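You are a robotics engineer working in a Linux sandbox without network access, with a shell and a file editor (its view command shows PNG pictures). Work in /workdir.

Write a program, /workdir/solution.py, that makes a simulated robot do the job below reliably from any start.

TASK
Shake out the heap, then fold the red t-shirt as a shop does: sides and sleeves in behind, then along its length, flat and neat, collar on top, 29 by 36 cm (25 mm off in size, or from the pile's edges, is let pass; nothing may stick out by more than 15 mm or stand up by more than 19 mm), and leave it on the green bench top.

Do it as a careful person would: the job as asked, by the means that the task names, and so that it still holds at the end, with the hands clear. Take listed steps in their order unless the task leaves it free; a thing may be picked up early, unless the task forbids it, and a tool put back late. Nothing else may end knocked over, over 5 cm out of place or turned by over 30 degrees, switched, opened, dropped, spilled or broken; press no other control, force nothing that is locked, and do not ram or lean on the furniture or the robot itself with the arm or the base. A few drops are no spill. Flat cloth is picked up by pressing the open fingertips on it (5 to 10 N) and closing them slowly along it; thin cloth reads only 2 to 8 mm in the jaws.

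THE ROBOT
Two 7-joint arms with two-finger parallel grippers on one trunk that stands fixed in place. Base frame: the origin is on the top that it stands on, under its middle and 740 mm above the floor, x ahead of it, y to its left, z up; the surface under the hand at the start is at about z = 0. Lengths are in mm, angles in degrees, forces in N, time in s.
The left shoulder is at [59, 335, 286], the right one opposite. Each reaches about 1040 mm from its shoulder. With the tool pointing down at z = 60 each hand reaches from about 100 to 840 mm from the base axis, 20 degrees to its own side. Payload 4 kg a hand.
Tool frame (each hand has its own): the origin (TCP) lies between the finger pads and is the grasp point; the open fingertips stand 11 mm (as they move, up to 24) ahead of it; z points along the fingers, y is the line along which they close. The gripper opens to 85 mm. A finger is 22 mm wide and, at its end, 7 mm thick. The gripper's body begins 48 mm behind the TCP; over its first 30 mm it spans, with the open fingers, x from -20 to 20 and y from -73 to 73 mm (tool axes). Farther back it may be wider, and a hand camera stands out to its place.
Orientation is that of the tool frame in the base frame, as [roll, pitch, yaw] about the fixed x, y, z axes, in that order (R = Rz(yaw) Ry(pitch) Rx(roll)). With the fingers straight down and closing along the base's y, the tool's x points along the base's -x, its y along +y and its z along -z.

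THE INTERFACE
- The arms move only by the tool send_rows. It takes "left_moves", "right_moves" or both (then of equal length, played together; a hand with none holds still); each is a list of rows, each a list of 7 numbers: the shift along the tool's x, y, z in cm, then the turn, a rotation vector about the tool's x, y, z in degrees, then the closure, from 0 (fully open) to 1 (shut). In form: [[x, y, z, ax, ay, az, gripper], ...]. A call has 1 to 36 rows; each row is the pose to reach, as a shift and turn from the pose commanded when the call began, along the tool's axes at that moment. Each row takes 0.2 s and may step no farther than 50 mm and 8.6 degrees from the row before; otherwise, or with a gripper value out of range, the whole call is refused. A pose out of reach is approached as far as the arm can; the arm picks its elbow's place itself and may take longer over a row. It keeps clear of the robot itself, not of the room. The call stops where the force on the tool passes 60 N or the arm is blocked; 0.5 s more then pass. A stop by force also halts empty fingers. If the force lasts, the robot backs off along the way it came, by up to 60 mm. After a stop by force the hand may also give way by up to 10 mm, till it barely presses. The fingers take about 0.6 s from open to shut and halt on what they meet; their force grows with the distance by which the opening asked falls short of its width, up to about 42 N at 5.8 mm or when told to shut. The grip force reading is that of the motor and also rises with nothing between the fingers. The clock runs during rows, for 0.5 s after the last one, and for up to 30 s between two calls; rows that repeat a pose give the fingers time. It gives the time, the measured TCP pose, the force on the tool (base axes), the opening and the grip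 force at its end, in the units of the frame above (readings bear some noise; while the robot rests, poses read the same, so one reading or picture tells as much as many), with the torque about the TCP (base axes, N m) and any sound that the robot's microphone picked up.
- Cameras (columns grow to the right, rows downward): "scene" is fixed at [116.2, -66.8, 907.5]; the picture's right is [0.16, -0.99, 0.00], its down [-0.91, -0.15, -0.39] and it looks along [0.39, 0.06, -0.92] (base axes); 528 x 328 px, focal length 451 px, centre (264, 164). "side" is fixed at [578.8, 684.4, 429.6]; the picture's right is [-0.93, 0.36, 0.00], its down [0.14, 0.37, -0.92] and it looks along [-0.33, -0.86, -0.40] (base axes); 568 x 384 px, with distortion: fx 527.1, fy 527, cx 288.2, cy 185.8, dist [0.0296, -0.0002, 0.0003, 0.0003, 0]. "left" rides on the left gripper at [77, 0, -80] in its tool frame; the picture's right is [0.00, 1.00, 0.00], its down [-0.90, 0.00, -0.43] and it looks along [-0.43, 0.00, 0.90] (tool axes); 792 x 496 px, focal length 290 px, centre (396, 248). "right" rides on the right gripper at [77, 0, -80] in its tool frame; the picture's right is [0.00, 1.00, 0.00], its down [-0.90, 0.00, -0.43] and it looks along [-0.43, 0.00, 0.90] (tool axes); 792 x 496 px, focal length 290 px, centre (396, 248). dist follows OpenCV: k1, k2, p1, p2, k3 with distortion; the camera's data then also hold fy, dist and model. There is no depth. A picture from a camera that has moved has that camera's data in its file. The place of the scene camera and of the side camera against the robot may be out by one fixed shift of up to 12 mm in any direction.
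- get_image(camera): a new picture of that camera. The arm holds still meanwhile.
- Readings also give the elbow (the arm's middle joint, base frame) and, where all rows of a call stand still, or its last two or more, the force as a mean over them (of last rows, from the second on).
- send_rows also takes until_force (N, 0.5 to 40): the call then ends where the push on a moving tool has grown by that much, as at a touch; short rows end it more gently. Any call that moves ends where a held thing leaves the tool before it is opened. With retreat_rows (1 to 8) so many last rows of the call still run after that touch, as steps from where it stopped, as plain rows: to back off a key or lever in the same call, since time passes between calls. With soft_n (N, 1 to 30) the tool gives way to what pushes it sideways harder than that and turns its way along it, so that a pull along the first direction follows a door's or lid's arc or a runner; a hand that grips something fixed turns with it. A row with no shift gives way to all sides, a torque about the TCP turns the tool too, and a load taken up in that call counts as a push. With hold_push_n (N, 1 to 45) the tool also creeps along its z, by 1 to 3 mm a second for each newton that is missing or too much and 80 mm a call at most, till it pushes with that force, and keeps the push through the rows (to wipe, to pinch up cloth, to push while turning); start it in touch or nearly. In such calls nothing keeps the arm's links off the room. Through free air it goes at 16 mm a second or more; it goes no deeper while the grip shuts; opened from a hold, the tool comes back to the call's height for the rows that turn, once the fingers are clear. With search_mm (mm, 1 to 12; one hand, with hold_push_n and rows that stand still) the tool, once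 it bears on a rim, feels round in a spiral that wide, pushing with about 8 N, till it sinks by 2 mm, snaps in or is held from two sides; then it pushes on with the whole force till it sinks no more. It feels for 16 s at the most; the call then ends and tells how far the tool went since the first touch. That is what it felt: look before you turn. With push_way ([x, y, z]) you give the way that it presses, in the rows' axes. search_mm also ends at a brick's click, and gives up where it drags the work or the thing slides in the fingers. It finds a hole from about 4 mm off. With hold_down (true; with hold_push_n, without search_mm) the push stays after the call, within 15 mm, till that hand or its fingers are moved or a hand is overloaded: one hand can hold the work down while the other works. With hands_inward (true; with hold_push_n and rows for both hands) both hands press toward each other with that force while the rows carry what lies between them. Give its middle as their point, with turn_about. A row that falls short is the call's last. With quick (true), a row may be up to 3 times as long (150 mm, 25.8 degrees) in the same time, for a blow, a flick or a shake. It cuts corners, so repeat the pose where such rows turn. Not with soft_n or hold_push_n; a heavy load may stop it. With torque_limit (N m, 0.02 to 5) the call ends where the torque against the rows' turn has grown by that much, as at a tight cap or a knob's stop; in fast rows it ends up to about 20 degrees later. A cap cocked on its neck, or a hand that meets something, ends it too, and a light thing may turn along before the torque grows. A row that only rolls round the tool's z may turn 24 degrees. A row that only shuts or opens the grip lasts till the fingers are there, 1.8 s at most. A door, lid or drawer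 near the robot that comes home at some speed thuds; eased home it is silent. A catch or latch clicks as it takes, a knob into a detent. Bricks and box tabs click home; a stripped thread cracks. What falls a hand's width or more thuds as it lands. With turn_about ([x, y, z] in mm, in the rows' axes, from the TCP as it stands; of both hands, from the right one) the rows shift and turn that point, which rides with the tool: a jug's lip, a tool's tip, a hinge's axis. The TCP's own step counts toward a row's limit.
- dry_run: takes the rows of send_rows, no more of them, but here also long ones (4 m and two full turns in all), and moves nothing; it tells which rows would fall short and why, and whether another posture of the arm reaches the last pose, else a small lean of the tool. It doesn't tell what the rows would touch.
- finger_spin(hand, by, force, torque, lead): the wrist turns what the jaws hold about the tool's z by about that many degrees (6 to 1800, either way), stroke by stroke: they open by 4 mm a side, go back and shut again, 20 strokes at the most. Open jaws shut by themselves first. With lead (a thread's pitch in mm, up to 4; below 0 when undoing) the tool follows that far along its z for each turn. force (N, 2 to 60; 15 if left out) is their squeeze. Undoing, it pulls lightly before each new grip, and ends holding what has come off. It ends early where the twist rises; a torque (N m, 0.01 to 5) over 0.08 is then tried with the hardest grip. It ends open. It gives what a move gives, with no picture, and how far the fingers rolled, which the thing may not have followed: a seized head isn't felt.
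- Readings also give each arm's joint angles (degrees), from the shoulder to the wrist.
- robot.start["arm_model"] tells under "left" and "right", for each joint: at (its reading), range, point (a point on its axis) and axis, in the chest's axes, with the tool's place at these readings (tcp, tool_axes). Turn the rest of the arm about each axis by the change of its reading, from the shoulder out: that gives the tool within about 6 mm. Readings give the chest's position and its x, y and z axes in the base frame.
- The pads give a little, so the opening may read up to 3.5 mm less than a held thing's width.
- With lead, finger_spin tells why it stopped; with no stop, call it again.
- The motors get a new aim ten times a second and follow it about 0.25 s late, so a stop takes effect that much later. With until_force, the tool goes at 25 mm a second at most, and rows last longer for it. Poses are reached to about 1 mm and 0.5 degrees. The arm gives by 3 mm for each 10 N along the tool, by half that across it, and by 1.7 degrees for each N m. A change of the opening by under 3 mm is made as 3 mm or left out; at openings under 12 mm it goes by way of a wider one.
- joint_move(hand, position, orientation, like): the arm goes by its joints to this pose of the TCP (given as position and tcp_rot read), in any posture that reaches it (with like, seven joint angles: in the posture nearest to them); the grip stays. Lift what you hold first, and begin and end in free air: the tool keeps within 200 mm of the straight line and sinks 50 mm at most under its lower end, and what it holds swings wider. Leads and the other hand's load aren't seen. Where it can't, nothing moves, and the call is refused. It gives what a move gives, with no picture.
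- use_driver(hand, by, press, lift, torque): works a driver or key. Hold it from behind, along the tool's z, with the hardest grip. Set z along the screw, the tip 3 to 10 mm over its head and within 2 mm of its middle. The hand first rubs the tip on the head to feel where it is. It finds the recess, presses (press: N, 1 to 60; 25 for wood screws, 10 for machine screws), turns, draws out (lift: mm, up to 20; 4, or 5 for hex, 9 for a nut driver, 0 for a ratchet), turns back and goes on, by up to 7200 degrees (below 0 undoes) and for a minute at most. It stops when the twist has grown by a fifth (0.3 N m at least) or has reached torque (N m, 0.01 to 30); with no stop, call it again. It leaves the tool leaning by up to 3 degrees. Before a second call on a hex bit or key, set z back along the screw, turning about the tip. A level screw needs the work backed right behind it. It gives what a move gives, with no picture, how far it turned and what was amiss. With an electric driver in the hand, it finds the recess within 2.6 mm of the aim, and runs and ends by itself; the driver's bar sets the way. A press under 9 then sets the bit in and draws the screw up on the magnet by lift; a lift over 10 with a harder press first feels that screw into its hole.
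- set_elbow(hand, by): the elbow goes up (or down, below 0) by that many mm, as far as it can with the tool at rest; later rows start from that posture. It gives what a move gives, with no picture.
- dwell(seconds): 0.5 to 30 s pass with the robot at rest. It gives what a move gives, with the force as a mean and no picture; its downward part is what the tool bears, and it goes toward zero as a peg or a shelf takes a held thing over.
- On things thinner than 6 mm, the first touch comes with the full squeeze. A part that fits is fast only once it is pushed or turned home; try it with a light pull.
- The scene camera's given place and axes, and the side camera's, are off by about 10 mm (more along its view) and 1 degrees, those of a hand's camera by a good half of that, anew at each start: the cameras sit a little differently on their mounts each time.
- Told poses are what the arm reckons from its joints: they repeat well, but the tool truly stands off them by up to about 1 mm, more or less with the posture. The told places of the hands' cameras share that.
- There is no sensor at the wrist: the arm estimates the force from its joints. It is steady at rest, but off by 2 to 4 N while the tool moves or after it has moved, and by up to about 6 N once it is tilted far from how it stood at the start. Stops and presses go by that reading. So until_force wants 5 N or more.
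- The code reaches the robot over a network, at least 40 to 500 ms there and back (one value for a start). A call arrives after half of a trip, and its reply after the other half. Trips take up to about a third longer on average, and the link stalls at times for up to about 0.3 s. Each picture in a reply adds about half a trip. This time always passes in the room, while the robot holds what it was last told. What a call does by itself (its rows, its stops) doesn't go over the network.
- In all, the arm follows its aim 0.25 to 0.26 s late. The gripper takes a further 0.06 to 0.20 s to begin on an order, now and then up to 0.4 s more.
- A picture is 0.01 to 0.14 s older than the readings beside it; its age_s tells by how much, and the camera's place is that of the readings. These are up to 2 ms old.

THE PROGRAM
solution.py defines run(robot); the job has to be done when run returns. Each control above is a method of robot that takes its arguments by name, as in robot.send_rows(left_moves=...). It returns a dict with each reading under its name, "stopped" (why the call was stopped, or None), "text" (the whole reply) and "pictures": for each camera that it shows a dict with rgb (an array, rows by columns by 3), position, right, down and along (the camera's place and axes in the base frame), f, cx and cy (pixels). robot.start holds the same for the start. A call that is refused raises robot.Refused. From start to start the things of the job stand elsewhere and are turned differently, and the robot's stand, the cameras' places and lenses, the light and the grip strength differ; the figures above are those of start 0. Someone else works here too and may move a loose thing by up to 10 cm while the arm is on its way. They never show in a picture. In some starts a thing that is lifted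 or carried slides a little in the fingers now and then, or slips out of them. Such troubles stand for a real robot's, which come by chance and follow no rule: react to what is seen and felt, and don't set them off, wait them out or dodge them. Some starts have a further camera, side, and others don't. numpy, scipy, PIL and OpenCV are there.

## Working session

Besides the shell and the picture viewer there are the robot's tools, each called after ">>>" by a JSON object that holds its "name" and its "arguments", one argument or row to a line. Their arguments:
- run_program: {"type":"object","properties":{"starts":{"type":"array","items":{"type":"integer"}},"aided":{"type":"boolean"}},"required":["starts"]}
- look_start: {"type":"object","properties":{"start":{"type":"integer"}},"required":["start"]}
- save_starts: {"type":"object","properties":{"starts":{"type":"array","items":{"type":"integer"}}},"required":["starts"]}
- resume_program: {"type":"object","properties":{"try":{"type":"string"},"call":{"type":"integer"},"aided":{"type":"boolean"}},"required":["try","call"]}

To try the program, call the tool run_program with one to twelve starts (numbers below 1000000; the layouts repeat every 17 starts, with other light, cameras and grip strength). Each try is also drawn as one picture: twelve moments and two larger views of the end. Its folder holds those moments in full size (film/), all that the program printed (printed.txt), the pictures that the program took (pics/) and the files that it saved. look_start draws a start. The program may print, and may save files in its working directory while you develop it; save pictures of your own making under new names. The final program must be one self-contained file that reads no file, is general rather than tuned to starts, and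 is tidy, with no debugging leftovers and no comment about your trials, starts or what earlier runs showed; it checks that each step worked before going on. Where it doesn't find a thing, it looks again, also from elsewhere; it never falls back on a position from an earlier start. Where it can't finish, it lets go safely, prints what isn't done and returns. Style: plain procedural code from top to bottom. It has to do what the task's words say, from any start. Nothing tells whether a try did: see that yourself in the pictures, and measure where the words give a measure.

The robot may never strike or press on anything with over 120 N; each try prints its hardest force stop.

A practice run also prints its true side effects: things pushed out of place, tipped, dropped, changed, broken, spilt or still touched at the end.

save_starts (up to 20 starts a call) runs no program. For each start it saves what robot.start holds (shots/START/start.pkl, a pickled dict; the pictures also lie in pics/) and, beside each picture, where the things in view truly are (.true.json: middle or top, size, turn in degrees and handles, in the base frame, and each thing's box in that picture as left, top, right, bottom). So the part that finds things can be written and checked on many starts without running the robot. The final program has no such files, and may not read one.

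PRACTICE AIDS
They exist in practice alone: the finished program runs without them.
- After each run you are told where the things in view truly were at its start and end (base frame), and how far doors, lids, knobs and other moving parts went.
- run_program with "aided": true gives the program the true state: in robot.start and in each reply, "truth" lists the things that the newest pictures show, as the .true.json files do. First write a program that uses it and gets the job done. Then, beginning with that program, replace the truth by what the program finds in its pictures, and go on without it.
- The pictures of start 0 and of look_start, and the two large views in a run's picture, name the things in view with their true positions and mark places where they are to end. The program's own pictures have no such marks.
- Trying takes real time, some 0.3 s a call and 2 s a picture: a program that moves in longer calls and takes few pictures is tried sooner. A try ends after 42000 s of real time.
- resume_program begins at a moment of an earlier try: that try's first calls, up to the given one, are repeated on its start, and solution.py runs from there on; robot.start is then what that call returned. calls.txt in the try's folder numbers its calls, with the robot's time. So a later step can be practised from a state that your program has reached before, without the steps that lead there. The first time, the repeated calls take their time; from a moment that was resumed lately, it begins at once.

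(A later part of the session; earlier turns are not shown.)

```bash
cd /workdir && cat src/c_shirt.py src/d_hands.py
```

```text
# ---------------------------------------------------------------- the shirt's shape
# Points of the shirt: sideways from its middle line, and down from the top of the collar.

LENGTH, WIDTH, PILE_LENGTH = 678.0, 290.0, 360.0
HALF_OUTLINE = np.array([(0, 17), (40, 12), (78, 0), (83, 20), (208, 62), (302, 124), (366, 186), (289, 290),
                         (242, 282), (247, LENGTH), (0, LENGTH)], float)
SHOULDER_GRIP, HEM_GRIP = np.array([153, 66.0]), np.array([166, LENGTH - 28])
HEM_CORNER, CUFF_CORNER, SLEEVE_ROOT = np.array([228, LENGTH - 20]), np.array([338, 188.0]), np.array([225, 112.0])
# Where those two grips put the first fold, how far the other sleeve and side reach from it, and how far inside its
# edges the folded strip is taken.
FIRST_FOLD, SLEEVE_DROP, BODY_DROP, INSET = 135.0, 501.0, 382.0, 32.0
# Where the two hands pat the pile: along it from the hem, and across it from its middle.
PATS = np.array([[(18, -80), (-12, 125)], [(-12, -125), (18, 80)],
                 *[[(along, -122), (along, 122)] for along in (-95, -178, -250, -294)],
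                 [(-288, -45), (-275, 128)], [(-275, -128), (-288, 45)]])


def spaced(polygon, step):
    """Evenly spaced points round a polygon, and the outward normals there."""
    closed = np.vstack([polygon, polygon[:1]])
    run = np.r_[0, np.cumsum(np.linalg.norm(np.diff(closed, axis=0), axis=1))]
    marks = np.arange(0, run[-1] - step / 2, step)
    points = np.c_[np.interp(marks, run, closed[:, 0]), np.interp(marks, run, closed[:, 1])]
    along = np.roll(points, -1, 0) - np.roll(points, 1, 0)
    outward = np.c_[along[:, 1], -along[:, 0]] * np.sign(cv2.contourArea(points.astype(np.float32), True))
    return points, outward / np.maximum(np.linalg.norm(outward, axis=1, keepdims=True), 1e-9)


OUTLINE, NORMALS = spaced(np.vstack([HALF_OUTLINE, HALF_OUTLINE[-2:0:-1] * [-1, 1]]), 5.0)
# The collar and the sleeves tell more about how the shirt lies than its straight sides do.
TELLING = np.where(OUTLINE[:, 1] < 330, 1.3, 0.7)


def peaks_of(merit, count):
    """The best few local peaks of a merit that runs round in a ring."""
    round_it = np.max([np.roll(merit, k) for k in range(-7, 8)], axis=0)
    peaks = np.nonzero(merit == round_it)[0]
    return peaks[np.argsort(-merit[peaks])[:count]]


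def placed(fit, points):
    """Points of the shirt in the base frame; a fit is the angle of its sideways axis and its collar's place."""
    return np.asarray(points) @ axes_of(fit[0]) + fit[1:]


def depth_in(frame, points):
    return (np.asarray(points) - frame["origin"]) @ frame["axes"][0]


def rough_fits(mask, frame):
    """The few places where the shirt's outline agrees best with the mask's, away from where it was let go."""
    step, size = 8, 170
    b, a = np.meshgrid(*[step * (np.arange(size) - size // 2)] * 2, indexing="ij")
    middle = frame["origin"] + 150 * frame["axes"][0]
    gap = CELL * (cv2.distanceTransform(1 - mask, cv2.DIST_L2, 5) - cv2.distanceTransform(mask, cv2.DIST_L2, 5))
    gap = gap[cell_of(middle + np.dstack([b, a]) @ frame["axes"])]
    astray = np.clip((gap - 22) / 35, 0, 1) * np.where(b + 150 < frame["extent"] - 30, 0.8, 0.1)
    field = (np.exp(-(gap / 13) ** 2) - astray) * np.clip((b + 150 - 45) / 40, 0, 1)
    centre, found = np.array([0, LENGTH / 2]), []
    for angle in range(0, 360, 3):
        stamp = np.zeros((121, 121), np.float32)
        np.add.at(stamp, tuple(np.round((OUTLINE - centre) @ axes_of(angle) / step + 60).astype(int).T), TELLING)
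        score = cv2.filter2D(field.astype(np.float32), -1, stamp, borderType=cv2.BORDER_CONSTANT)
        k = np.unravel_index(score.argmax(), score.shape)
        turn = frame["angle"] + angle
        found.append((score[k], np.r_[turn, middle + [b[k], a[k]] @ frame["axes"] - centre @ axes_of(turn)]))
    return [found[k][1] for k in peaks_of(np.array([f[0] for f in found]), 3)]


def matches(fit, edge, gate):
    """For each point of the shirt's outline, the nearest point of the seen edge, and whether that is a match."""
    points, normals = placed(fit, OUTLINE), NORMALS @ axes_of(fit[0])
    _, nearest = cKDTree(np.c_[edge[0], 25 * edge[1]]).query(np.c_[points, 25 * normals])
    good = (np.linalg.norm(edge[0][nearest] - points, axis=1) < gate) & ((edge[1][nearest] * normals).sum(1) > 0.7)
    return edge[0][nearest], good


def fine_fit(fit, edge, focus=None):
    """Pull a fit onto the seen edge, all over or mainly round one point of the shirt."""
    weight = np.ones(len(OUTLINE))
    if focus is not None:
        weight = np.exp(-(np.linalg.norm(OUTLINE - focus, axis=1) / 130) ** 2) + 0.004
    for gate in (36, 30, 24, 20, 16, 16) if focus is None else (70, 55, 40, 30, 22, 16, 16):
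        seen, good = matches(fit, edge, gate)
        points, normals = placed(fit, OUTLINE), NORMALS @ axes_of(fit[0])
        error, arm = ((seen - points) * normals).sum(1), points - fit[1:]
        slopes = np.c_[np.radians(arm[:, 0] * normals[:, 1] - arm[:, 1] * normals[:, 0]), normals]
        trust = (weight * good / (1 + (error / (gate / 3)) ** 2))[:, None] * slopes
        fit = fit + np.linalg.solve(trust.T @ slopes + np.diag([1, 0.02, 0.02]), trust.T @ error)
    return fit


def read_shirt(mask, frame):
    """Make out the part of the shirt that lies flat beyond the edge at which it was let go."""
    points, normals = spaced(outline_of(mask), 6.0)
    normals = normals + np.roll(normals, 1, 0) + np.roll(normals, -1, 0)
    normals /= np.maximum(np.linalg.norm(normals, axis=1, keepdims=True), 1e-9)
    depth = depth_in(frame, points)
    loose = (depth > 130) | (depth > 30) & (normals @ frame["axes"][0] > -0.6)
    if loose.sum() < 50:
        return None
    edge = points[loose], normals[loose]
    found = []
    for fit in rough_fits(mask, frame):
        fit = fine_fit(fit, edge)
        good, out = matches(fit, edge, 18)[1], depth_in(frame, placed(fit, OUTLINE))
        due = (out > 60) & (good | (out < frame["extent"] - 30))
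        merit = 5 * TELLING @ (due * (1.4 * good - 0.4))
        found.append((merit, dict(fit=fit, edge=edge, near=points[~loose], due=due, share=good[due].mean())))
    log("fit", [(round(m), round(f["share"], 2), I(f["fit"])) for m, f in found])  #DEV
    merit, shirt = max(found, key=lambda f: f[0])
    return shirt if merit > 480 else None


def locate(shirt, point):
    """A point of the shirt in the base frame by the outline round it, and how well that outline is matched."""
    fit = fine_fit(shirt["fit"], shirt["edge"], point)
    round_it = (np.linalg.norm(OUTLINE - point, axis=1) < 125) & shirt["due"]
    return placed(fit, point), (matches(fit, shirt["edge"], 10)[1] & round_it).sum() / max(round_it.sum(), 25)


def neckline(shirt, pictures):
    """Above zero if the dark band of the low front neckline shows, below if not; None if that part isn't seen."""
    if locate(shirt, np.array([0, 20.0]))[1] < 0.4:
        return None
    fit = fine_fit(shirt["fit"], shirt["edge"], np.array([0, 20.0]))
    grid = placed(fit, np.stack(np.meshgrid(np.arange(-100, 101), np.arange(0, 141)), -1)).astype(np.float32)
    across = np.linspace(-62, 62, 60)
    band = np.c_[100 + across, 91 - across ** 2 / 79]
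    normals = np.c_[across, np.full(len(across), 39.5)] / np.hypot(across, 39.5)[:, None]
    contrasts = []
    for picture in pictures:
        if sample(picture, picture["free"].astype(np.float32), grid, 3.0)[30:120, 30:170].mean() > 0.95:
            red = np.log(np.asarray(picture["rgb"], np.float32)[..., 0] + 8)
            patch = cv2.GaussianBlur(sample(picture, red, grid, 3.0), (0, 0), 2.5)
            for shift in itertools.product(range(-15, 16, 3), repeat=2):
                inner, middle, outer = [patch[tuple(np.round(band + shift + step * normals).astype(int).T[::-1])]
                                        for step in (-19, 0, 21)]
                contrasts.append(np.median((np.minimum(inner, outer) - middle).reshape(3, -1), axis=1).min())
    log("neck", round(float(max(contrasts)), 3) if contrasts else None)  #DEV
    return max(contrasts) - 0.02 if contrasts else None


def corners_of(mask):
    """Spots just inside the mask's outline, the way inward from each, and how well a corner stands out there."""
    points = spaced(outline_of(mask), 6.0)[0]
    blurred = [cv2.GaussianBlur(mask.astype(np.float32), (0, 0), s / CELL) for s in (16, 36)]
    sharpness = 1 - (blurred[0] + blurred[1])[cell_of(points)]
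    inward = np.stack([slope[cell_of(points)] for slope in np.gradient(blurred[0])], 1)
    inward /= np.maximum(np.linalg.norm(inward, axis=1, keepdims=True), 1e-9)
    spots = points + 22 * inward
    return spots, heading(inward.T), sharpness - np.maximum(45 - W["room"][cell_of(spots)], 0) / 60


# ---------------------------------------------------------------- where to lay it

HANG_HEIGHT = 590.0
# How far apart the hands may be when they hold two far corners.
DIAGONALS = (790, 700)


def spread(origins, angle, points):
    """Points (ahead, across) laid out from each of several origins."""
    return origins[:, None] + np.asarray(points, float) @ axes_of(angle)


def room_at(origins, angle, points):
    return W["room"][cell_of(spread(origins, angle, points))]


def reach_to(origins, angle, points, side):
    return np.linalg.norm(spread(origins, angle, points) - W["shoulder"][HANDS[(1 - side) // 2]], axis=-1)


def wall_gaps(origins, angle, points):
    back, left = np.moveaxis(spread(origins, angle, points) @ W["bench"]["axes"].T, -1, 0)
    return np.minimum(W["bench"]["wall"] - back, left - W["bench"]["right"] - 40)


def excess(values):
    return np.maximum(values, 0).max(1)


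def folding_cost(origins, angle, collar):
    """How little room there is to fold the shirt, with the middle of its first fold at each origin."""
    body = [(BODY_DROP, collar * a) for a in range(-320, 260, 48)] + [(230, collar * 360), (135, collar * 350)]
    room = room_at(origins, angle, body + [(b, -collar * 320) for b in range(0, 383, 48)])
    cost = 3 * excess(8 - room) + 0.15 * excess(60 - room)
    cost += 0.5 * excess(85 - wall_gaps(origins, angle, [(BODY_DROP - 20, -collar * 300)]))
    cost += excess(50 - wall_gaps(origins, angle, [(WIDTH - INSET, collar * 320), (WIDTH - INSET, -collar * 350)]))
    room = room_at(origins, angle, [(INSET, collar * a) for a in range(-350, 311, 20)])
    cost += 2 * excess(49 - room) + 0.3 * excess(104 - room)
    cost += 0.3 * excess(175 - reach_to(origins, angle, [(INSET, -collar * a) for a in range(-310, 351, 60)], -collar))
    cost += excess(reach_to(origins, angle, [(WIDTH - INSET, -collar * 350)], collar) - 1000)
    cost += excess(reach_to(origins, angle, [(INSET, collar * 310)], -collar) - 800)
    pile = spread(origins, angle, [(b, -collar * a) for b in (-12, WIDTH + 12) for a in (-10, 385)])
    return cost + 3 * excess(pile @ W["bench"]["axes"][1] - W["bench"]["left"])


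def likely_frames(collar, span):
    """Lines along which hands this far apart could lay the shirt down, the most promising ones first: by a folded
    side, with the collar to the left (1) or right (-1), or by two far corners (0)."""
    origins = np.array(list(itertools.product(range(40, 420, 5), range(-400, 480, 12))), float)
    origins, depths, found = origins[W["room"][cell_of(origins)] > 0], np.arange(250, 591, 5), []

    def run_of(free):
        return depths[np.maximum(np.cumprod(free, axis=1).sum(1) - 1, 0)]

    for angle in W["bench"]["angle"] + np.arange(-60, 61, 3):
        cost, limits = np.full(len(origins), 0.6 * abs(angle) ** 0.7 + 10 * max(abs(angle) - 50, 0)), {}
        deepest = np.min([run_of(room_at(origins, angle, [(b, across) for b in depths]) > 5)
                          for across in ((collar * 200, collar * 90) if collar else (-150, 0, 150))], axis=0)
        for side in (1, -1):
            line, end = [(b, side * span / 2) for b in depths], [(10, side * span / 2)]
            limits[side] = np.minimum(run_of((wall_gaps(origins, angle, line) > 28)
                                             & (reach_to(origins, angle, line, side) < 880)), deepest + 30)
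            near = reach_to(origins, angle, end, side)
            cost += 2 * excess(130 - near) + 0.3 * excess(200 - near) + excess(near - 700)
            arm = np.linspace(spread(origins, angle, end)[:, 0], W["shoulder"][HANDS[(1 - side) // 2]], 12, axis=1)
            cost += 0.7 * excess(np.linspace(130, 100, 12) - np.linalg.norm(arm, axis=-1))
            cost += excess(150 - reach_to(origins, angle, end, -side))
            cost += excess(40 - room_at(origins, angle, end)) + 0.2 * excess(90 - room_at(origins, angle, end))
        limits = {side: np.minimum(limits[side], limits[-side] + (40 if side == -collar else 160)) for side in (1, -1)}
        edge = room_at(origins, angle, [(0, a) for a in np.linspace(-span / 2 - 20, span / 2 + 20, 41)])
        inside = room_at(origins, angle, [(b, a * (span - b) / 14) for b in range(40, 241, 50) for a in range(-7, 8)])
        cost += 3 * excess(3 - edge) + 0.2 * excess(30 - edge) + 1000 * (inside < 0).any(1)
        depth = (limits[1] + limits[-1]) / 2 + 0.3 * collar * (limits[1] - limits[-1])
        if collar:
            cost += 0.15 * (590 - depth) + 25 * (depth < SLEEVE_DROP + 25) + 0.6 * np.maximum(440 - depth, 0)
            cost += 2 * np.maximum(405 - depth, 0) + 2 * np.maximum(BODY_DROP + 10 - limits[-collar], 0)
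            cost += folding_cost(origins, angle, collar)
        else:
            cost += 0.05 * (590 - depth) + 0.7 * np.maximum(490 - depth, 0) + 0.03 * np.abs(origins[:, 1])
            sides = room_at(origins, angle, [(b, side * (span - b) / 2) for b in (0, 150, 300) for side in (1, -1)])
            cost += excess(20 - sides) + 0.2 * excess(90 - sides)
        for k in np.argsort(cost)[:40]:
            far = max(limits[1][k], limits[-1][k])
            drag = np.clip((far - 410) / 3, 10, 60)
            found.append(dict(cost=cost[k], origin=origins[k], angle=angle, axes=axes_of(angle), span=span, drag=drag,
                              limits={hand: limits[SIDE[hand]][k] for hand in HANDS}, extent=min(depth[k], far - drag),
                              hang=far - (300 if far < 540 else 100)))
    frames = []
    for frame in sorted(found, key=lambda frame: frame["cost"]):
        gaps = [np.linalg.norm(frame["origin"] - f["origin"]) + 5 * abs(frame["angle"] - f["angle"]) for f in frames]
        if min(gaps, default=np.inf) > 45:
            frames.append(frame)
    return frames[:6]


def suited(frame, span):
    """The frame, moved along its line so that hands this far apart, not as planned, have room at its near end."""
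    shifts = np.linspace(-0.5, 0.5, 11) * (frame["span"] - span)
    origins = frame["origin"] + np.outer(shifts, frame["axes"][1])
    room = room_at(origins, frame["angle"], [(10, span / 2), (10, -span / 2)])
    return dict(frame, origin=origins[(excess(100 - room) + 0.1 * np.abs(shifts)).argmin()])


def spot_in(frame, ahead, across, height):
    return at(frame["origin"] + np.array([ahead, across]) @ frame["axes"], height)


def plan_lane(holder):
    """A free line across the bench, along which this hand can draw the shirt out for the other one to take its end."""
    origins = np.array(list(itertools.product(range(200, 620, 20), range(-400, 480, 20))), float)
    side, found = SIDE[holder], []
    line = np.array([(0, side * a) for a in range(-315, 421, 105)])
    for angle in W["bench"]["angle"] * np.array([0, 0.25, 0.5, 0.75, 1]):
        room = room_at(origins, angle, line)
        cost = np.maximum(190 - room, 0).mean(1) + excess(50 - room) + 0.05 * np.abs(origins[:, 1])
        cost += 2 * excess(110 - wall_gaps(origins, angle, line))
        cost += 0.5 * excess(np.abs(reach_to(origins, angle, line[1:], side) - 500) - 150)
        cost += 0.5 * excess(np.abs(reach_to(origins, angle, line[:4], -side) - 480) - 150)
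        found.append((cost.min(), dict(origin=origins[cost.argmin()], angle=angle, axes=axes_of(angle))))
    log("lane", [(round(c), I(f["origin"])) for c, f in found])  #DEV
    return min(found, key=lambda f: f[0])[1]


# ---------------------------------------------------------------- handling cloth

HOVER, JAWS, PATIENCE = 110.0, 42.0, 520.0


def holds(hand):
    return W["state"][hand][4] == 0 and W["reply"][hand + "_gripper_width"] > 1


def carry(*ways, quick=False):
    """Move with cloth in hand, and make sure that it is still there."""
    holders = [hand for hand in HANDS if holds(hand)]
    move(*ways, quick=quick)
    if not all(holds(hand) for hand in holders):
        raise Trouble("the cloth slipped out")


def detour(goal):
    """Ways to a goal by a halfway point that has play, so that the arms can get round each other and the room."""
    return [{hand: np.r_[(W["state"][hand] + goal[hand][:7]) / 2, 150] for hand in goal}, goal]


def travel(*goals):
    """Take the hands to the best of several goals."""
    carry(*choose([detour(goal) for goal in goals])["ways"])


def both(frame, ahead, height, span, yaws=None, **rest):
    """Goals for the two hands, this far apart along a frame's line, but neither farther out than it may go."""
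    back, out = W["bench"]["axes"][0], {}
    for hand in HANDS:
        to_wall = W["bench"]["wall"] - 26 - spot_in(frame, 0, SIDE[hand] * span / 2, 0)[:2] @ back
        out[hand] = min(ahead, frame.get("limits", {}).get(hand, ahead), to_wall / (frame["axes"][0] @ back))
    half = np.sqrt(max(span ** 2 - (out["left"] - out["right"]) ** 2, 0)) / 2
    return {hand: pose(spot_in(frame, out[hand], SIDE[hand] * half, height), yaws and yaws[hand], **rest)
            for hand in HANDS}


def hanging(frame, span, yaws=None, **rest):
    return both(frame, frame["hang"], HANG_HEIGHT, span, yaws, **rest)


def perch(frame, hand, ahead, across, height, view):
    """A pose near this one, off the walls and with the arm at ease, looking to its own side (1) or the other (-1)."""
    shifts = np.array(list(itertools.product(range(-200, 201, 10), repeat=2)), float)
    origin, angle, points = frame["origin"][None], frame["angle"], shifts + [ahead, across]
    spots = spread(origin, angle, points)[0]
    strained = np.abs(reach_to(origin, angle, points, SIDE[hand])[0] - 530) - 70
    walled, past = 120 - wall_gaps(origin, angle, points)[0], spots @ W["bench"]["axes"][1] - W["bench"]["left"] - 60
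    cost = np.abs(shifts) @ [0.5, 1.5] + np.maximum(strained, 0) + 5 * np.maximum(np.maximum(walled, past), 0)
    return pose(at(spots[cost.argmin()], height), angle - SIDE[hand] * view * 90, 85, (0, 0), play=80)


def park(hand):
    return perch(W["lanes"][OTHER[hand]], hand, 0, SIDE[hand] * 450, 360, -1)


def look(frame, aside=0):
    """Pictures from both hands, high over the bench."""
    W["middle"] = spot_in(frame, 260, 0, 0)[:2]  #DEV
    travel(*[{hand: perch(frame, hand, 240, aside + SIDE[hand] * 190, 450, view) for hand, view in zip(HANDS, views)}
             for views in itertools.product((1, -1), repeat=2)])
    raise_elbows()
    return [shoot(hand) for hand in HANDS]


def levelled(hand, spot, yaw):
    """The lean with which both fingertips meet the bench together."""
    return -direction(yaw) * (tilt_for(hand, at(spot, 0)[None])[0] @ direction(yaw))


def plan_reach(choices, costs, then=lambda grips, yaws: [], height=HOVER, crosswise=25, outward=0):
    """Plan how to bring open hands over one of several sets of grips (by hand: a spot, and the line of the pleat).

    The wrists are turned so that the ways given by then(grips, yaws) can follow. At a cost, a pleat may lie crosswise;
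    it is then taken a little outward, away from the other hand's.
    """
    plans, notes = [], []
    for grips, cost in zip(choices, costs):
        middle = np.mean([spot for spot, _ in grips.values()], axis=0)
        for twists in itertools.product((0, 90, 180, 270), repeat=len(grips)):
            spots, yaws = {}, {}
            for (hand, (spot, line)), twist in zip(grips.items(), twists):
                spots[hand] = spot + (outward if twist % 180 else 0) * unit(spot - middle)
                yaws[hand] = azimuth(hand, spot) + wrap(line + twist - azimuth(hand, spot))
            over = {hand: pose(at(spot, height), yaws[hand], JAWS, levelled(hand, spot, yaws[hand]))
                    for hand, spot in spots.items()}
            plans.append(detour(over) + [{hand: pose(at(spot, 0)) for hand, spot in spots.items()}] + then(spots, yaws))
            notes.append((spots, cost, crosswise * np.count_nonzero(np.mod(twists, 180))))
    plan = choose(plans, [cost + twisted for _, cost, twisted in notes])
    spots, _, twisted = notes[plan["index"]]
    log("crosswise", twisted) if twisted else None  #DEV
    return dict(plan, spots=spots, bother=plan["bother"] + twisted)


def reach(plan):
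    """Bring the hands over the plan's spots; gives those, and the ways that are to follow the pinch."""
    if plan["risk"] > MOST_RISK - 4:
        raise OutOfReach("the arms can't do it from here")
    move(*plan["ways"][:2])
    return plan["spots"], plan["ways"][3:]


def check_unmoved(spots, mask):
    """From just above, see that the cloth still lies as it did; gives the pictures."""
    inner, outer = cv2.erode(mask, disc(12)) > 0, cv2.dilate(mask, disc(70)) == 0
    pictures = [shoot(hand) for hand in spots]
    for picture, spot in zip(pictures, spots.values()):
        cloth, bare = [e[0] > 0.5 for e in evidence([picture])]
        near = np.linalg.norm(GRID - np.float32(spot), axis=-1) < 130
        gone, come = (bare & inner & near).sum(), (cloth & outer & near & W["top"]).sum()
        log("unmoved", picture["name"], gone, come, (inner & near).sum())  #DEV
        if gone > 0.25 * (inner & near).sum() or come * CELL ** 2 > 3000:
            raise Trouble("the shirt has moved")
    return pictures


def pinch(spots, mask, height=0.0):
    """Press the open fingertips on the cloth, close them slowly along it and lift a little.

    The finger nearer to the cloth's middle stays in place, and the other one does all the gathering.
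    """
    middle, sweep = outline_of(mask).mean(0), {hand: direction(W["state"][hand][3] + 90) for hand in spots}
    sweep = {hand: line * np.copysign(1, line @ (middle - spots[hand])) for hand, line in sweep.items()}
    for attempt in range(3):
        opening, z = JAWS + 12 * attempt, height - 1.5 * attempt
        ends = {hand: spot + sweep[hand] * (JAWS - 9) / 2 for hand, spot in spots.items()}

        def way(width, lift, rows=1):
            return dict({hand: pose(at(end - sweep[hand] * max(width - 9, 0) / 2, z + lift), opening=width)
                         for hand, end in ends.items()}, rows=rows)

        closing = [way(width, 0) for width in (*np.linspace(opening, 9, 5)[1:], 0)]
        move(way(opening, 20, 1 + attempt), way(opening, 0, 2), *closing, way(0, 1.5), way(0, 16, 2))
        spots = {hand: spot for hand, spot in spots.items() if not holds(hand)}
        if not spots:
            return
    raise Trouble("the fingers caught no cloth")


def shake(*hands):
    tops = {hand: place_of(hand) for hand in hands}
    carry(*[dict({hand: pose(top - [0, 0, dip]) for hand, top in tops.items()}, speed=600)
            for dip in (110, 0, 110, 0, 0, 0)], quick=True)


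def stretch(frame, span, most=830):
    """Draw the hands apart till the cloth between them is taut; gives the span at which it just isn't."""
    def pull():
        return np.subtract(W["reply"]["right_force"], W["reply"]["left_force"])[:2] @ frame["axes"][1]

    slack = pull()
    while pull() - slack < 6:
        if span >= most:
            return span - 3 * max(pull() - slack, 0)
        span = min(span + (30 if pull() - slack < 2.5 else 15), most)
        carry(hanging(frame, span))
        log("stretch", round(span), round(pull() - slack, 1))  #DEV
    return span - 28


def laying(frame, span):
    """The ways by which hanging cloth is swung outward, laid down toward the robot and let go."""
    (near, far), drag = sorted(frame["limits"].values()), frame["drag"]
    return [dict(both(frame, far, HANG_HEIGHT, span), speed=600, rows=3),
            dict(both(frame, far, far - drag, span), speed=340),
            *[both(frame, ahead, ahead - drag, span) for ahead in (near, 100) if ahead < far - 10],
            dict(both(frame, 20, 8, span), speed=130), dict(both(frame, 10, 8, span, opening=38), rows=4),
            both(frame, 10, HOVER, span)]


def lay_down(frame, span):
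    """Shake the cloth that hangs from both hands, and lay it down."""
    frame = suited(frame, span)
    raise_elbows(35)
    carry(hanging(frame, span - 18))
    shake(*HANDS)
    move(*laying(frame, span), quick=True)


def let_go():
    """Lower whatever is held onto the bench, open the hands and take them clear."""
    for hand in HANDS:
        sync(hand)
    holders = [hand for hand in HANDS if holds(hand)]
    if any(place_of(hand)[2] > 150 for hand in holders):
        goal = {hand: park(hand) for hand in HANDS}
        for hand in holders:
            spot = spot_in(W["lanes"][holders[0]], 0, SIDE[hand] * 140, 80)
            goal[hand] = pose(spot, azimuth(hand, spot), 0, (0, 0), play=80)
        with contextlib.suppress(Trouble):
            travel({hand: pose(at(goal[hand], max(goal[hand][2], 420)), lean=(0, 0), play=80) for hand in HANDS})
            travel(goal)
    with contextlib.suppress(Trouble):
        play(trace([dict({hand: pose(place_of(hand) + [0, 0, 4], opening=50) for hand in HANDS}, rows=4)], parts=96))
    try:
        move({hand: pose(at(place_of(hand), max(place_of(hand)[2] + 20, 200)), play=40) for hand in HANDS})
        travel({hand: park(hand) for hand in HANDS})
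    except Trouble:
        for hand in HANDS:
            reposture(hand, park(hand))
```

```bash
cd /workdir && cat src/d_plans.py
```

```text
# ---------------------------------------------------------------- plans for the steps

def plan_diagonal(frame, held, span):
    """Plan how to take cloth that is held by two far corners to where it can hang, stretch it and lay it down."""
    return choose([[hanging(frame, held - 50, dict(zip(HANDS, yaws)), lean=(0, 0)), hanging(frame, held - 10),
                    hanging(frame, span)] + laying(frame, span)
                   for yaws in itertools.product(frame["angle"] + np.array([90, -90]), repeat=2)])


def plan_hang(frame, left, right):
    """Plan how to lift the shirt by two spots and lay it down again."""
    span, line = np.linalg.norm(left - right), heading(left - right)
    frame = suited(frame, span)

    def then(_, yaws):
        yaws = {hand: yaws[hand] + wrap(frame["angle"] + 90 - line) for hand in HANDS}
        lifting = [hanging(frame, span - 40, yaws, opening=0, lean=(0, 0)), hanging(frame, span - 10)]
        return lifting + laying(frame, span)

    return plan_reach([{"left": (left, line), "right": (right, line)}], [0], then)


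def plan_roll(spots, ends, way, top, run, rests, **options):
    """Plan how to pinch cloth at two spots, roll it over to the ends no higher than top, let go and stroke it flat.

    It comes down along this run for each millimetre of its height, and is let go at the heights given by rests.
    """
    starts = spots + way * JAWS / 2
    peaks = np.minimum(top, 0.38 * (ends - starts) @ way)
    slopes, orders = np.outer(peaks, way), [HANDS, HANDS[::-1]]
    if abs(spots[0, 1] - spots[1, 1]) > 300:
        del orders[int(spots[0, 1] > spots[1, 1])]

    def then(hands, _):
        def stage(places, heights, opening=0, **pace):
            return dict({hand: pose(at(place, height), opening=opening, lean=(0, 0))
                         for hand, place, height in zip(hands, places, heights)}, **pace)

        return [stage(starts + 1.28 * slopes, peaks, speed=200), stage(ends - run * slopes, peaks, speed=220),
                stage(ends, rests, speed=130), stage(ends + 10 * way, rests, JAWS, rows=4),
                stage(ends + 55 * way, np.add(rests, 4), JAWS, rows=3), stage(ends + 60 * way, [HOVER] * 2, JAWS)]

    return plan_reach([{hand: (spot, heading(way) + 90) for hand, spot in zip(hands, spots)} for hands in orders],
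                      [0, 0], then, **options)


def plan_side(spots, hinge, way):
    """Plan the fold of a sleeve and a hem corner about the line through the hinge."""
    starts = spots + way * JAWS / 2
    return plan_roll(spots, starts + 2 * np.outer((hinge - starts) @ way, way), way, 140, 1.28, (14, 9))


def plan_length(tops, hems, way):
    """Plan the fold that takes two spots of the shoulders' edge onto two spots of the hem."""
    return plan_roll(tops + way * JAWS / 2, hems - 14 * way, way, 88, 0.2, (21, 21), crosswise=120, outward=12)


def plan_frame(collar, span=np.linalg.norm(HEM_GRIP - SHOULDER_GRIP)):
    """Of the likely lines along which to lay the shirt down, the one from which the arms do best."""
    best = dict(cost=np.inf)
    for frame in likely_frames(collar, span):
        if frame["cost"] > best["cost"] - 10:
            break
        middle, (ahead, across) = (SHOULDER_GRIP[1] + HEM_GRIP[1]) / 2, frame["axes"]

        def spots(*points):
            return frame["origin"] + (np.array(points) + [FIRST_FOLD, -middle]) @ [ahead, -collar * across]

        if collar:
            sleeve = (min(CUFF_CORNER[0], frame["extent"] - FIRST_FOLD - 16), CUFF_CORNER[1])
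            lanes = (INSET - FIRST_FOLD, WIDTH - INSET - FIRST_FOLD)
            plans = [plan_hang(frame, *spots(SHOULDER_GRIP, HEM_GRIP)[::collar]),
                     plan_side(spots(sleeve, HEM_CORNER), frame["origin"] + WIDTH * ahead, -ahead),
                     plan_length(*[spots(*[(x, y) for x in lanes]) for y in (28, LENGTH)], -collar * across)]
        else:
            ends = [(spot_in(frame, 20, side * (span / 2 - 35), 0)[:2], frame["angle"] + 90) for side in (1, -1)]
            plans = [plan_diagonal(frame, 620, span), plan_reach([dict(zip(HANDS, ends))], [0], crosswise=10)]
        log("try", collar, round(span), {k: I(frame[k]) for k in ("cost", "origin", "angle", "extent")}, I(list(frame["limits"].values())), [(round(p["bother"]), round(p["risk"])) for p in plans])  #DEV
        frame["cost"] += sum(plan["bother"] for plan in plans) / 2
        best = min(best, frame, key=lambda frame: frame["cost"])
    log("frame", collar, {k: I(best[k]) for k in ("cost", "origin", "angle", "extent")}, I(list(best["limits"].values())))  #DEV
    return best
```

```bash
cd /workdir && cat src/e_steps.py; cat src/z_dev.py
```

```text
# ---------------------------------------------------------------- shaking out

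def corner_again(spot, pictures):
    """With a picture from just above it, find the corner at a spot once more."""
    mask = shirt_mask(pictures, footprint=True)
    if mask is not None:
        spots, _, sharpness = corners_of(mask)
        apart = np.linalg.norm(spots - spot, axis=1)
        k = (apart - 250 * sharpness).argmin()
        show("corner", pictures[-1:], [outline_of(mask)], [spot, spots[k]])  #DEV
        if apart[k] < 130:
            return spots[k]
    raise Trouble("the shirt is not where it was seen")


def take_heap(pictures, wanted):
    """Pinch a corner that stands out of the heap, or one of those wanted for each hand; gives the hand."""
    mask = shirt_mask(pictures, footprint=True)
    if mask is None:
        raise Trouble("the shirt is not in view")
    spots, inward, sharpness = corners_of(mask)
    merit = sharpness - np.maximum(70 - W["room"][cell_of(spots)], 0) / 100
    options = {hand: [(np.linalg.norm(spots - wanted[hand], axis=1) - 150 * merit).argmin()] if wanted
               else peaks_of(merit, 4) for hand in HANDS}
    costs = {hand: 0.1 * np.abs(np.linalg.norm(spots[picks] - W["shoulder"][hand], axis=1) - 450) - 100 * merit[picks]
             for hand, picks in options.items()}
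    hand = min(HANDS, key=lambda hand: costs[hand].min())
    travel({hand: pose(at(place_of(hand), 330), lean=(0, 0), play=60), OTHER[hand]: park(OTHER[hand])})
    choices = [{hand: (spots[k], inward[k])} for k in options[hand]]
    spots, _ = reach(plan_reach(choices, costs[hand], height=190, crosswise=10))
    pinch({hand: corner_again(spots[hand], pictures + check_unmoved(spots, mask))}, mask, 1.0 if wanted else 3.0)
    return hand


def take_tail(holder, height):
    """Shake the shirt from one hand, draw it out along the lane, and pinch its far end with the other hand."""
    lane, hand, side = W["lanes"][holder], OTHER[holder], SIDE[holder]
    W["middle"] = lane["origin"]  #DEV
    top, end = spot_in(lane, 0, -side * 200, 850), spot_in(lane, 0, side * 420, height)
    carry({holder: pose(at(place_of(holder), max(place_of(holder)[2], 300)), play=40), hand: park(hand)},
          {holder: pose(top, azimuth(holder, top), lean=(0, 0), play=60)})
    shake(holder)
    raise_elbows(50)
    halfway = at((top + end) / 2, height + 90)
    carry({holder: pose(halfway, azimuth(holder, halfway), play=40)},
          {holder: pose(end, azimuth(holder, end), play=60), hand: perch(lane, hand, 0, -side * 170, 380, -1)})
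    pictures, end = [shoot(hand)], place_of(holder)[:2]
    mask = shirt_mask(pictures)
    if mask is None:
        raise Trouble("the shirt's end is not in view")
    spots, inward, sharpness = corners_of(mask)
    k = ((end - spots) @ lane["axes"][1] * side + 250 * sharpness).argmax()
    show("tail", pictures, [outline_of(mask)], [spots[k]])  #DEV
    line = heading(end - spots[k])
    reach(plan_reach([{hand: (spots[k], line + np.clip(wrap(inward[k] - line), -50, 50))}], [0], crosswise=10))
    pinch({hand: corner_again(spots[k], pictures + [shoot(hand)])}, mask, 1.0)
    return np.linalg.norm(place_of(hand) - place_of(holder))


def shake_out(pictures, wanted=None):
    """Work from end to end of the shirt till it hangs by two far corners, and lay it down; gives where."""
    holder = take_heap(pictures, wanted)
    for turn, enough in enumerate((620, 540, 500, 0)):
        span = take_tail(holder, 400 if turn else 180)
        log("chord", round(span), W["reply"][holder + "_gripper_width"])  #DEV
        if span > enough and (turn or W["reply"][holder + "_gripper_width"] < 5.5):
            frame = W["diagonals"][0]
            carry(*plan_diagonal(frame, span, DIAGONALS[0])["ways"][:2])
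            span = stretch(frame, span - 10)
            if span > 560 or not enough:
                frame = W["diagonals"][int(span < DIAGONALS[1] + 20)]
                lay_down(frame, span)
                return frame
        travel(both(W["lanes"][holder], 0, 250, min(span - 60, 400), lean=(0, 0), play=60))
        move({holder: pose(place_of(holder) + [0, 0, 4], opening=70), "rows": 3})
        holder = OTHER[holder]


# ---------------------------------------------------------------- folding

def open_side(shirt, mask):
    """The side, if any, by which the shirt is best lifted: the grips at its top and hem, how far apart they are in
    the cloth, where the collar will then lie, and whether they are on the line of the fold."""
    spots, _, sharpness = corners_of(mask)
    inner = cv2.erode(mask, disc(8))

    def corner_near(point):
        return spots[np.argmin(np.linalg.norm(spots - placed(shirt["fit"], point), axis=1) - 150 * sharpness)]

    options = []
    for side in (1, -1):
        (top, top_seen), (hem, hem_seen) = [locate(shirt, p * [side, 1]) for p in (SHOULDER_GRIP, HEM_GRIP)]
        top_seen, hem_seen = top_seen * inner[cell_of(top)], hem_seen * inner[cell_of(hem)]
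        cuff = corner_near(CUFF_CORNER * [side, 1])
        top, upper = (top, SHOULDER_GRIP) if top_seen > 0.5 else (cuff, CUFF_CORNER)
        hem, lower = (hem, HEM_GRIP) if hem_seen > 0.5 else (corner_near(HEM_CORNER * [side, 1]), HEM_CORNER)
        turn = wrap(W["frames"][-side]["angle"] + 90 - heading((hem - top) * side))
        log("side", side, round(top_seen, 2), round(hem_seen, 2), "turn", round(turn))  #DEV
        if np.linalg.norm(top - hem) > 300 and abs(turn) < 125:
            options.append(dict(top=top, hem=hem, cuff=cuff, apart=np.linalg.norm(upper - lower), collar=-side,
                                exact=min(top_seen, hem_seen) > 0.5 and shirt["share"] > 0.75,
                                merit=top_seen + hem_seen - abs(turn) / 150))
    return max(options, key=lambda option: option["merit"], default=None)


def hang_by_side(side, mask):
    """Lift the shirt by one side, shake it and lay it on its other face, with that side folded in; gives where."""
    frame, span = W["frames"][side["collar"]], np.linalg.norm(side["top"] - side["hem"])
    show("hang", W["pictures"], [outline_of(mask), placed(W["shirt"]["fit"], OUTLINE)], [side["top"], side["hem"]])  #DEV
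    spots, ways = reach(plan_hang(frame, *(side["top"], side["hem"])[::side["collar"]]))
    check_unmoved(spots, mask)
    pinch(spots, mask)
    carry(*ways[:2])
    lay_down(frame, span + 8 if side["exact"] else stretch(suited(frame, span), span - 10, side["apart"] + 8))
    return frame


def folded_edge(shirt, mask, frame, leeway):
    """If one side lies folded in as it should and the other sleeve isn't caught under the body: which side is still
    open, the two ends of the folded edge, and how much nearer to the middle it is than half the width."""
    fit = shirt["fit"]
    side = np.sign(direction(fit[0]) @ frame["axes"][0])
    across, down = ((shirt["near"] - fit[1:]) @ axes_of(fit[0]).T).T
    middle = (down > 90) & (down < LENGTH - 40)
    if middle.sum() < 70:
        return None
    edge = np.polyfit(down[middle], across[middle], 1)
    ends = np.array([(np.polyval(edge, d), d) for d in (SHOULDER_GRIP[1], HEM_GRIP[1])])
    off, bow = ends[:, 0] * side + WIDTH / 2, np.abs(across - np.polyval(edge, down))[middle].max()
    sleeve = mask[cell_of(placed(fit, [side * (254 - 3 * leeway), 170]))]
    log("edge", I(off), "bow", round(bow), "share", round(shirt["share"], 2), "M", 135 + max([x for x in range(150, 380, 2) if mask[cell_of(placed(fit, [side * x, 170]))]], default=0))  #DEV
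    if not sleeve or shirt["share"] < 0.8 or max(np.abs(off - 4).max(), np.ptp(off), 1.5 * bow) > 22 + leeway:
        return None
    return side, placed(fit, ends), off.mean()


def fold_side(shirt, edge, mask):
    """Fold the open side and its sleeve in, parallel to the folded one."""
    side, ends, off = edge
    way = direction(heading(ends[1] - ends[0]) + 90 * side)
    sleeve = np.linspace(*[locate(shirt, point * [side, 1])[0] for point in (SLEEVE_ROOT, CUFF_CORNER)], 40)
    free = (mask[cell_of(sleeve - 16 * way)] > 0) & (sleeve @ W["bench"]["axes"][0] < W["bench"]["wall"] - 45)
    spots = np.array([sleeve[np.nonzero(free)[0].max(initial=0)], locate(shirt, HEM_CORNER * [side, 1])[0]])
    show("fold", W["pictures"], [outline_of(mask), placed(shirt["fit"], OUTLINE)], spots)  #DEV
    spots, ways = reach(plan_side(spots, ends[0] - way * (WIDTH - 4 - off / 3), way))
    check_unmoved(spots, mask)
    pinch(spots, mask)
    carry(*ways[:3])
    move(*ways[3:])


def measure(mask, toward):
    """The box round the folded shirt: its axes (the first one nearest to toward), the outline in them, its bounds."""
    points = spaced(outline_of(mask), 4.0)[0]
    angles = heading(toward) + np.arange(-20, 20, 0.25)
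    angle = min(angles, key=lambda a: np.prod(np.diff(np.percentile(points @ axes_of(a).T, [6, 94], axis=0), axis=0)))
    points = points @ axes_of(angle).T
    return axes_of(angle), points, np.percentile(points, [6, 94], axis=0)


def is_neat(mask, down, length, leeway):
    """Whether the folded shirt has about this length and the right width, with nothing sticking out at its sides."""
    _, points, (low, high) = measure(mask, down)
    out = max(low[1] - points[:, 1].min(), points[:, 1].max() - high[1])
    log("strip" if length > 500 else "pile", I((np.ptp(points[:, 0]), high[1] - low[1])), I(low - points.min(0)), I(points.max(0) - high), "widths", [round(np.ptp(np.r_[0, np.diff(points[np.abs(points[:, 0] - high[0] + a) < 12, 1]).cumsum()])) for a in range(int(high[0] - low[0]) - 70, 0, -70)])  #DEV
    return max(abs(np.ptp(points[:, 0]) - length) - 24, abs(high[1] - low[1] - WIDTH) - 22, out - 14) < leeway


def pat(hands, spots, slant, low=8):
    """Press the open fingertips down on two spots, if the arms are free to; they come down on this slant."""
    ways, risk, _ = ease([{hand: pose(at(spot + shift, height)) for hand, spot in zip(hands, spots)}
                          for shift, height in ((-slant, 60), (0, low), (0, 60))])
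    log("pat", I(spots), round(risk))  #DEV
    if risk < MOST_RISK / 2:
        move(*ways)


def fold_length(mask, down):
    """Roll the collar end over till the shoulders lie on the hem, and pat the pile flat."""
    axes, points, (low, high) = measure(mask, down)
    shoulders, waist = [points[np.abs(points[:, 0] - along) < 25, 1] for along in (low[0] + 80, high[0] - 60)]
    lanes = shoulders.min() + INSET, shoulders.max() - INSET
    tops = np.array([(points[np.abs(points[:, 1] - lane) < 8, 0].min(), lane) for lane in lanes])
    hem = np.array([high[0], (waist.min() + waist.max()) / 2])
    ends = hem + (tops - tops.mean(0)) * [-1, 1]
    show("fold", W["pictures"], [outline_of(mask)], np.vstack([tops, ends]) @ axes)  #DEV
    spots, ways = reach(plan_length(tops @ axes, ends @ axes, axes[0]))
    check_unmoved(spots, mask)
    pinch(spots, mask, -1.0)
    carry(*ways[:3])
    move(*ways[3:])
    snap("side", "scene")  #DEV
    for pair in PATS:
        pat(spots, (hem + pair) @ axes, 25 * axes[0] * (pair[0, 0] > -50))
    snap("side", "scene")  #DEV
    for pair in PATS: pat(spots, (hem + pair) @ axes, 0, 3)  #DEV


# ---------------------------------------------------------------- the job

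def find_shirt(pictures, frame):
    """The shirt's mask and the pictures that show it, from farther to either side if need be."""
    for aside in (300, -300, None):
        mask = shirt_mask(pictures)
        if mask is not None:
            return mask, pictures
        if aside:
            pictures = look(frame, aside)
    raise Trouble("the shirt is not in view")


def take_step(job, mask, pictures, leeway):
    """Do what the shirt's state calls for.

    The job notes where the shirt was laid, how often it is folded, how sure it is that its front is up, whether it
    was last held on the line of the fold, and how often it was hung up or could not be handled.
    """
    frame, handy = job["frame"], job["stuck"] < 2
    if job["folds"] and handy and is_neat(mask, job["down"], LENGTH, 8 + leeway):
        job["folds"] = 2
        return fold_length(mask, job["down"])
    if job["folds"]:
        print("The fold is untidy; beginning anew.")
        frame["cost"] *= 1.5
    shirt = read_shirt(mask, frame) if job["laid"] and handy and job["hangs"] < 7 else None
    W["shirt"] = shirt  #DEV
    job["folds"], wanted = 0, None
    if shirt:
        edge, band = folded_edge(shirt, mask, frame, leeway / 2), neckline(shirt, pictures)
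        if edge and band is None:
            band = neckline(shirt, look(frame, (shirt["fit"][1:] - frame["origin"]) @ frame["axes"][1] / 2))
        front = job["front"] + (0.001 if band is None else band)
        log("front", round(front, 3))  #DEV
        if edge and front < 0 and job["stuck"] < 1 and (job["exact"] or leeway > 10):
            job.update(folds=1, down=direction(shirt["fit"][0] + 90))
            return fold_side(shirt, edge, mask)
        side = open_side(shirt, mask)
        if side and W["frames"][side["collar"]]["cost"] < W["frames"][-side["collar"]]["cost"] + 50 + 3 * leeway:
            job.update(frame=hang_by_side(side, mask), hangs=job["hangs"] + 2 - side["exact"], exact=side["exact"],
                       front=0 if band is None else -np.clip(front, -0.02, 0.02) / 2)
            return None
        wanted = side and dict(zip(HANDS[::side["collar"]], (side["hem"], side["cuff"])))
    show("no fit", pictures, [outline_of(mask)])  #DEV
    job.update(laid=False, exact=False, hangs=0, front=0)
    job.update(frame=shake_out(pictures, wanted), laid=True)


def fold_shirt(pictures):
    """Look and take a step till the shirt is folded; gives what is still amiss.

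    An untidy fold is begun anew while there is time for that; later, a round is carried through as it comes.
    """
    job = dict(frame=W["diagonals"][0], laid=False, exact=False, folds=0, down=np.zeros(2), front=0, hangs=0, stuck=0)
    if hasattr(type(W["robot"]), "preset") and (preset := W["robot"].preset(W)): job.update(frame=preset, laid=True, exact=True); pictures = None  #DEV
    while job["stuck"] < 5:
        overtime, frame = W["reply"]["clock"] - PATIENCE, job["frame"]
        try:
            if W["reply"]["clock"] > DEV_CLOCK and not job["folds"]: break  #DEV
            aside = 175 * job["down"] @ frame["axes"][1] if job["folds"] == 2 else 0
            mask, pictures = find_shirt(pictures or look(frame, aside), frame)
            W["pictures"] = pictures; snap("side", "scene") if job["laid"] else None; log("=====", {k: job[k] for k in ("folds", "hangs", "stuck")}, W["reply"]["clock"]); show(f"folds {job['folds']}", pictures, [outline_of(mask)]) if job["folds"] == 2 else None  #DEV
            if job["folds"] == 2 and np.ptp(outline_of(mask) @ job["down"]) < 450:
                pile = shirt_mask(pictures, footprint=True, height=8.0)
                trials(pile, job)  #DEV
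                if pile is not None and is_neat(pile, job["down"], PILE_LENGTH, 0):
                    return None
                if overtime > 0:
                    break
                if DEV_ONCE: break  #DEV
            if overtime > 0.7 * PATIENCE and not job["folds"]:
                break
            take_step(job, mask, pictures, np.clip(overtime / 12, 0, 25))
            job["stuck"] = 0
        except (Trouble, W["robot"].Refused) as trouble:
            print(f"Trouble: {trouble}; letting go and looking again.")
            log("TROUBLE", trouble)  #DEV
            job["stuck"] += 1 if isinstance(trouble, OutOfReach) else 0.5
            let_go()
        pictures = None
    return ("the shirt is not folded", "the shirt is not folded along its length",
            "the folded shirt is not as neat as asked")[job["folds"]]


def run(robot):
    W.clear()
    W.update(robot=robot, reply=robot.start, cast={}, fix={})
    load_arms(robot.start)
    try:
        pictures = survey()
        W["lanes"] = {hand: plan_lane(hand) for hand in HANDS}
        W["frames"] = {collar: plan_frame(collar) for collar in (1, -1)}
        W["diagonals"] = [plan_frame(0, span) for span in DIAGONALS]
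        amiss = fold_shirt(pictures)
    except (Trouble, robot.Refused) as trouble:
        amiss = f"the shirt is not folded ({trouble})"
    print(f"Not done: {amiss}." if amiss else "The shirt is shaken out and folded.")


import sys, time  #DEV
def log(*a):  #DEV
    with open("log.txt", "a") as f: print(*a, file=f)  #DEV
def truth(r=None):  #DEV
    t = [t for t in (r or W["reply"]).get("truth", []) if "shirt" in t["name"]]  #DEV
    return t[0] if t else None  #DEV
I = lambda a: np.round(a).astype(int).tolist()  #DEV
def report(call, options, missed):  #DEV
    r = W["reply"]; f = sys._getframe(2)  #DEV
    while f.f_code.co_name in ("move", "play", "carry"): f = f.f_back  #DEV
    log(f"#{f.f_code.co_name}:{f.f_lineno} rows {len(list(call.values())[0])} clock {r['clock']} dt {r['clock'] - W.get('c0', 0):.1f} real {time.time() - W.get('t0', time.time()):.0f} miss {missed:.0f} {options or ''} {r['stopped'] or ''}")  #DEV
    if missed > 10 or r["stopped"] or f.f_code.co_name == "pinch": log("    text", [l[:300] for l in r["text"].split("\n") if not l.startswith(("left", "right", "chest", "truth", "clock"))][:6])  #DEV
    W["c0"], W["t0"] = r["clock"], time.time()  #DEV
    for k in call:  #DEV
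        h = k[:-6]; log("   ", h[0], I(W["state"][h]), "F", r[h + "_force"], "w", r[h + "_gripper_width"], "q", I(r[h + "_joint angles"]))  #DEV
    t = truth()  #DEV
    if t: log("    T", I(t["own_corners"]), I(t["neck"]), t["lies_open"], t["top_z"])  #DEV
def topview(pictures):  #DEV
    ims = np.array([sample(p, np.ascontiguousarray(p["rgb"]), GRID, 2.0) for p in pictures]); c, b = evidence(pictures)  #DEV
    near = np.array([1e6 / (((GRID - np.float32(p["position"][:2])) ** 2).sum(-1) + p["position"][2] ** 2) for p in pictures]) * ((c + b > .5) + .01 * (ims.max(-1) > 0))  #DEV
    return np.ascontiguousarray(np.take_along_axis(ims, near.argmax(0)[None, ..., None], 0)[0])  #DEV
def show(name, pictures, lines=(), dots=()):  #DEV
    im = topview(pictures); px = lambda p: np.round((np.asarray(p)[..., ::-1] - CORNER[::-1]) / CELL).astype(np.int32)  #DEV
    for l, col in zip(lines, [(255, 255, 0), (0, 255, 255), (255, 255, 255), (255, 0, 255)] * 3): cv2.polylines(im, [px(l)], True, col)  #DEV
    for d in dots: cv2.circle(im, tuple(px(d[:2]).tolist()), 4, (255, 255, 255), 1)  #DEV
    cx, cy = cell_of(W.get("middle", [380, 0])); im = np.ascontiguousarray(im[max(cx - 210, 0):cx + 210, max(cy - 290, 0):cy + 290][::-1, ::-1, ::-1])  #DEV
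    W["shown"] = W.get("shown", 0) + 1; cv2.putText(im, f"{W['reply']['clock']:.0f} {name}", (2, 28), 0, .5, (255, 255, 255)); cv2.imwrite(f"s{W['shown']:02d}.jpg", im)  #DEV
def why(ways):  #DEV
    out, body, rows = [], {}, dict(zip(HANDS, trace(ways).swapaxes(0, 1)))  #DEV
    for h in HANDS:  #DEV
        p, t = tool_poses(h, rows[h]); q, b, s = [a[0] for a in follow(h, p[None], t.as_matrix()[None])]; lo, hi = W["arm"][h]["limits"]; m = np.minimum(q - lo, hi - q); g = room_gaps(b); body[h] = b  #DEV
        if s.max() > 4: k = s.argmax(); out.append(f"{h} short {s[k]:.0f} row {k} at {I(rows[h][k])} q {I(q[k])}")  #DEV
        if m.min() < 4: k = m.min(1).argmin(); out.append(f"{h} joint {m[k].argmin() + 1} {m.min():.0f} row {k} at {I(rows[h][k])}")  #DEV
        if g.min() < 14: k = g.argmin(); out.append(f"{h} room {g[k]:.0f} row {k} at {I(rows[h][k])}")  #DEV
    a = np.linalg.norm(body["left"][:, :, None] - body["right"][:, None], axis=-1) - ARM_RADII[:, None] - ARM_RADII  #DEV
    if a.min() < 16: k = np.unravel_index(a.argmin(), a.shape); out.append(f"arms {a.min():.0f} row/balls {I(k)} at {I(rows['left'][k[0]])} {I(rows['right'][k[0]])}")  #DEV
    return "; ".join(out)  #DEV
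DEV_ONCE, DEV_CLOCK = True, 480  #DEV
def snap(*cams):  #DEV
    if hasattr(type(W["robot"]), "savefilm"): return  #DEV
    for c in cams:  #DEV
        if c in W["robot"].start["pictures"]:  #DEV
            t = truth(W["robot"].get_image(camera=c))  #DEV
            if t and c == "scene": log("    TS", t)  #DEV
def trials(pile, job):  #DEV
    pass  #DEV
```

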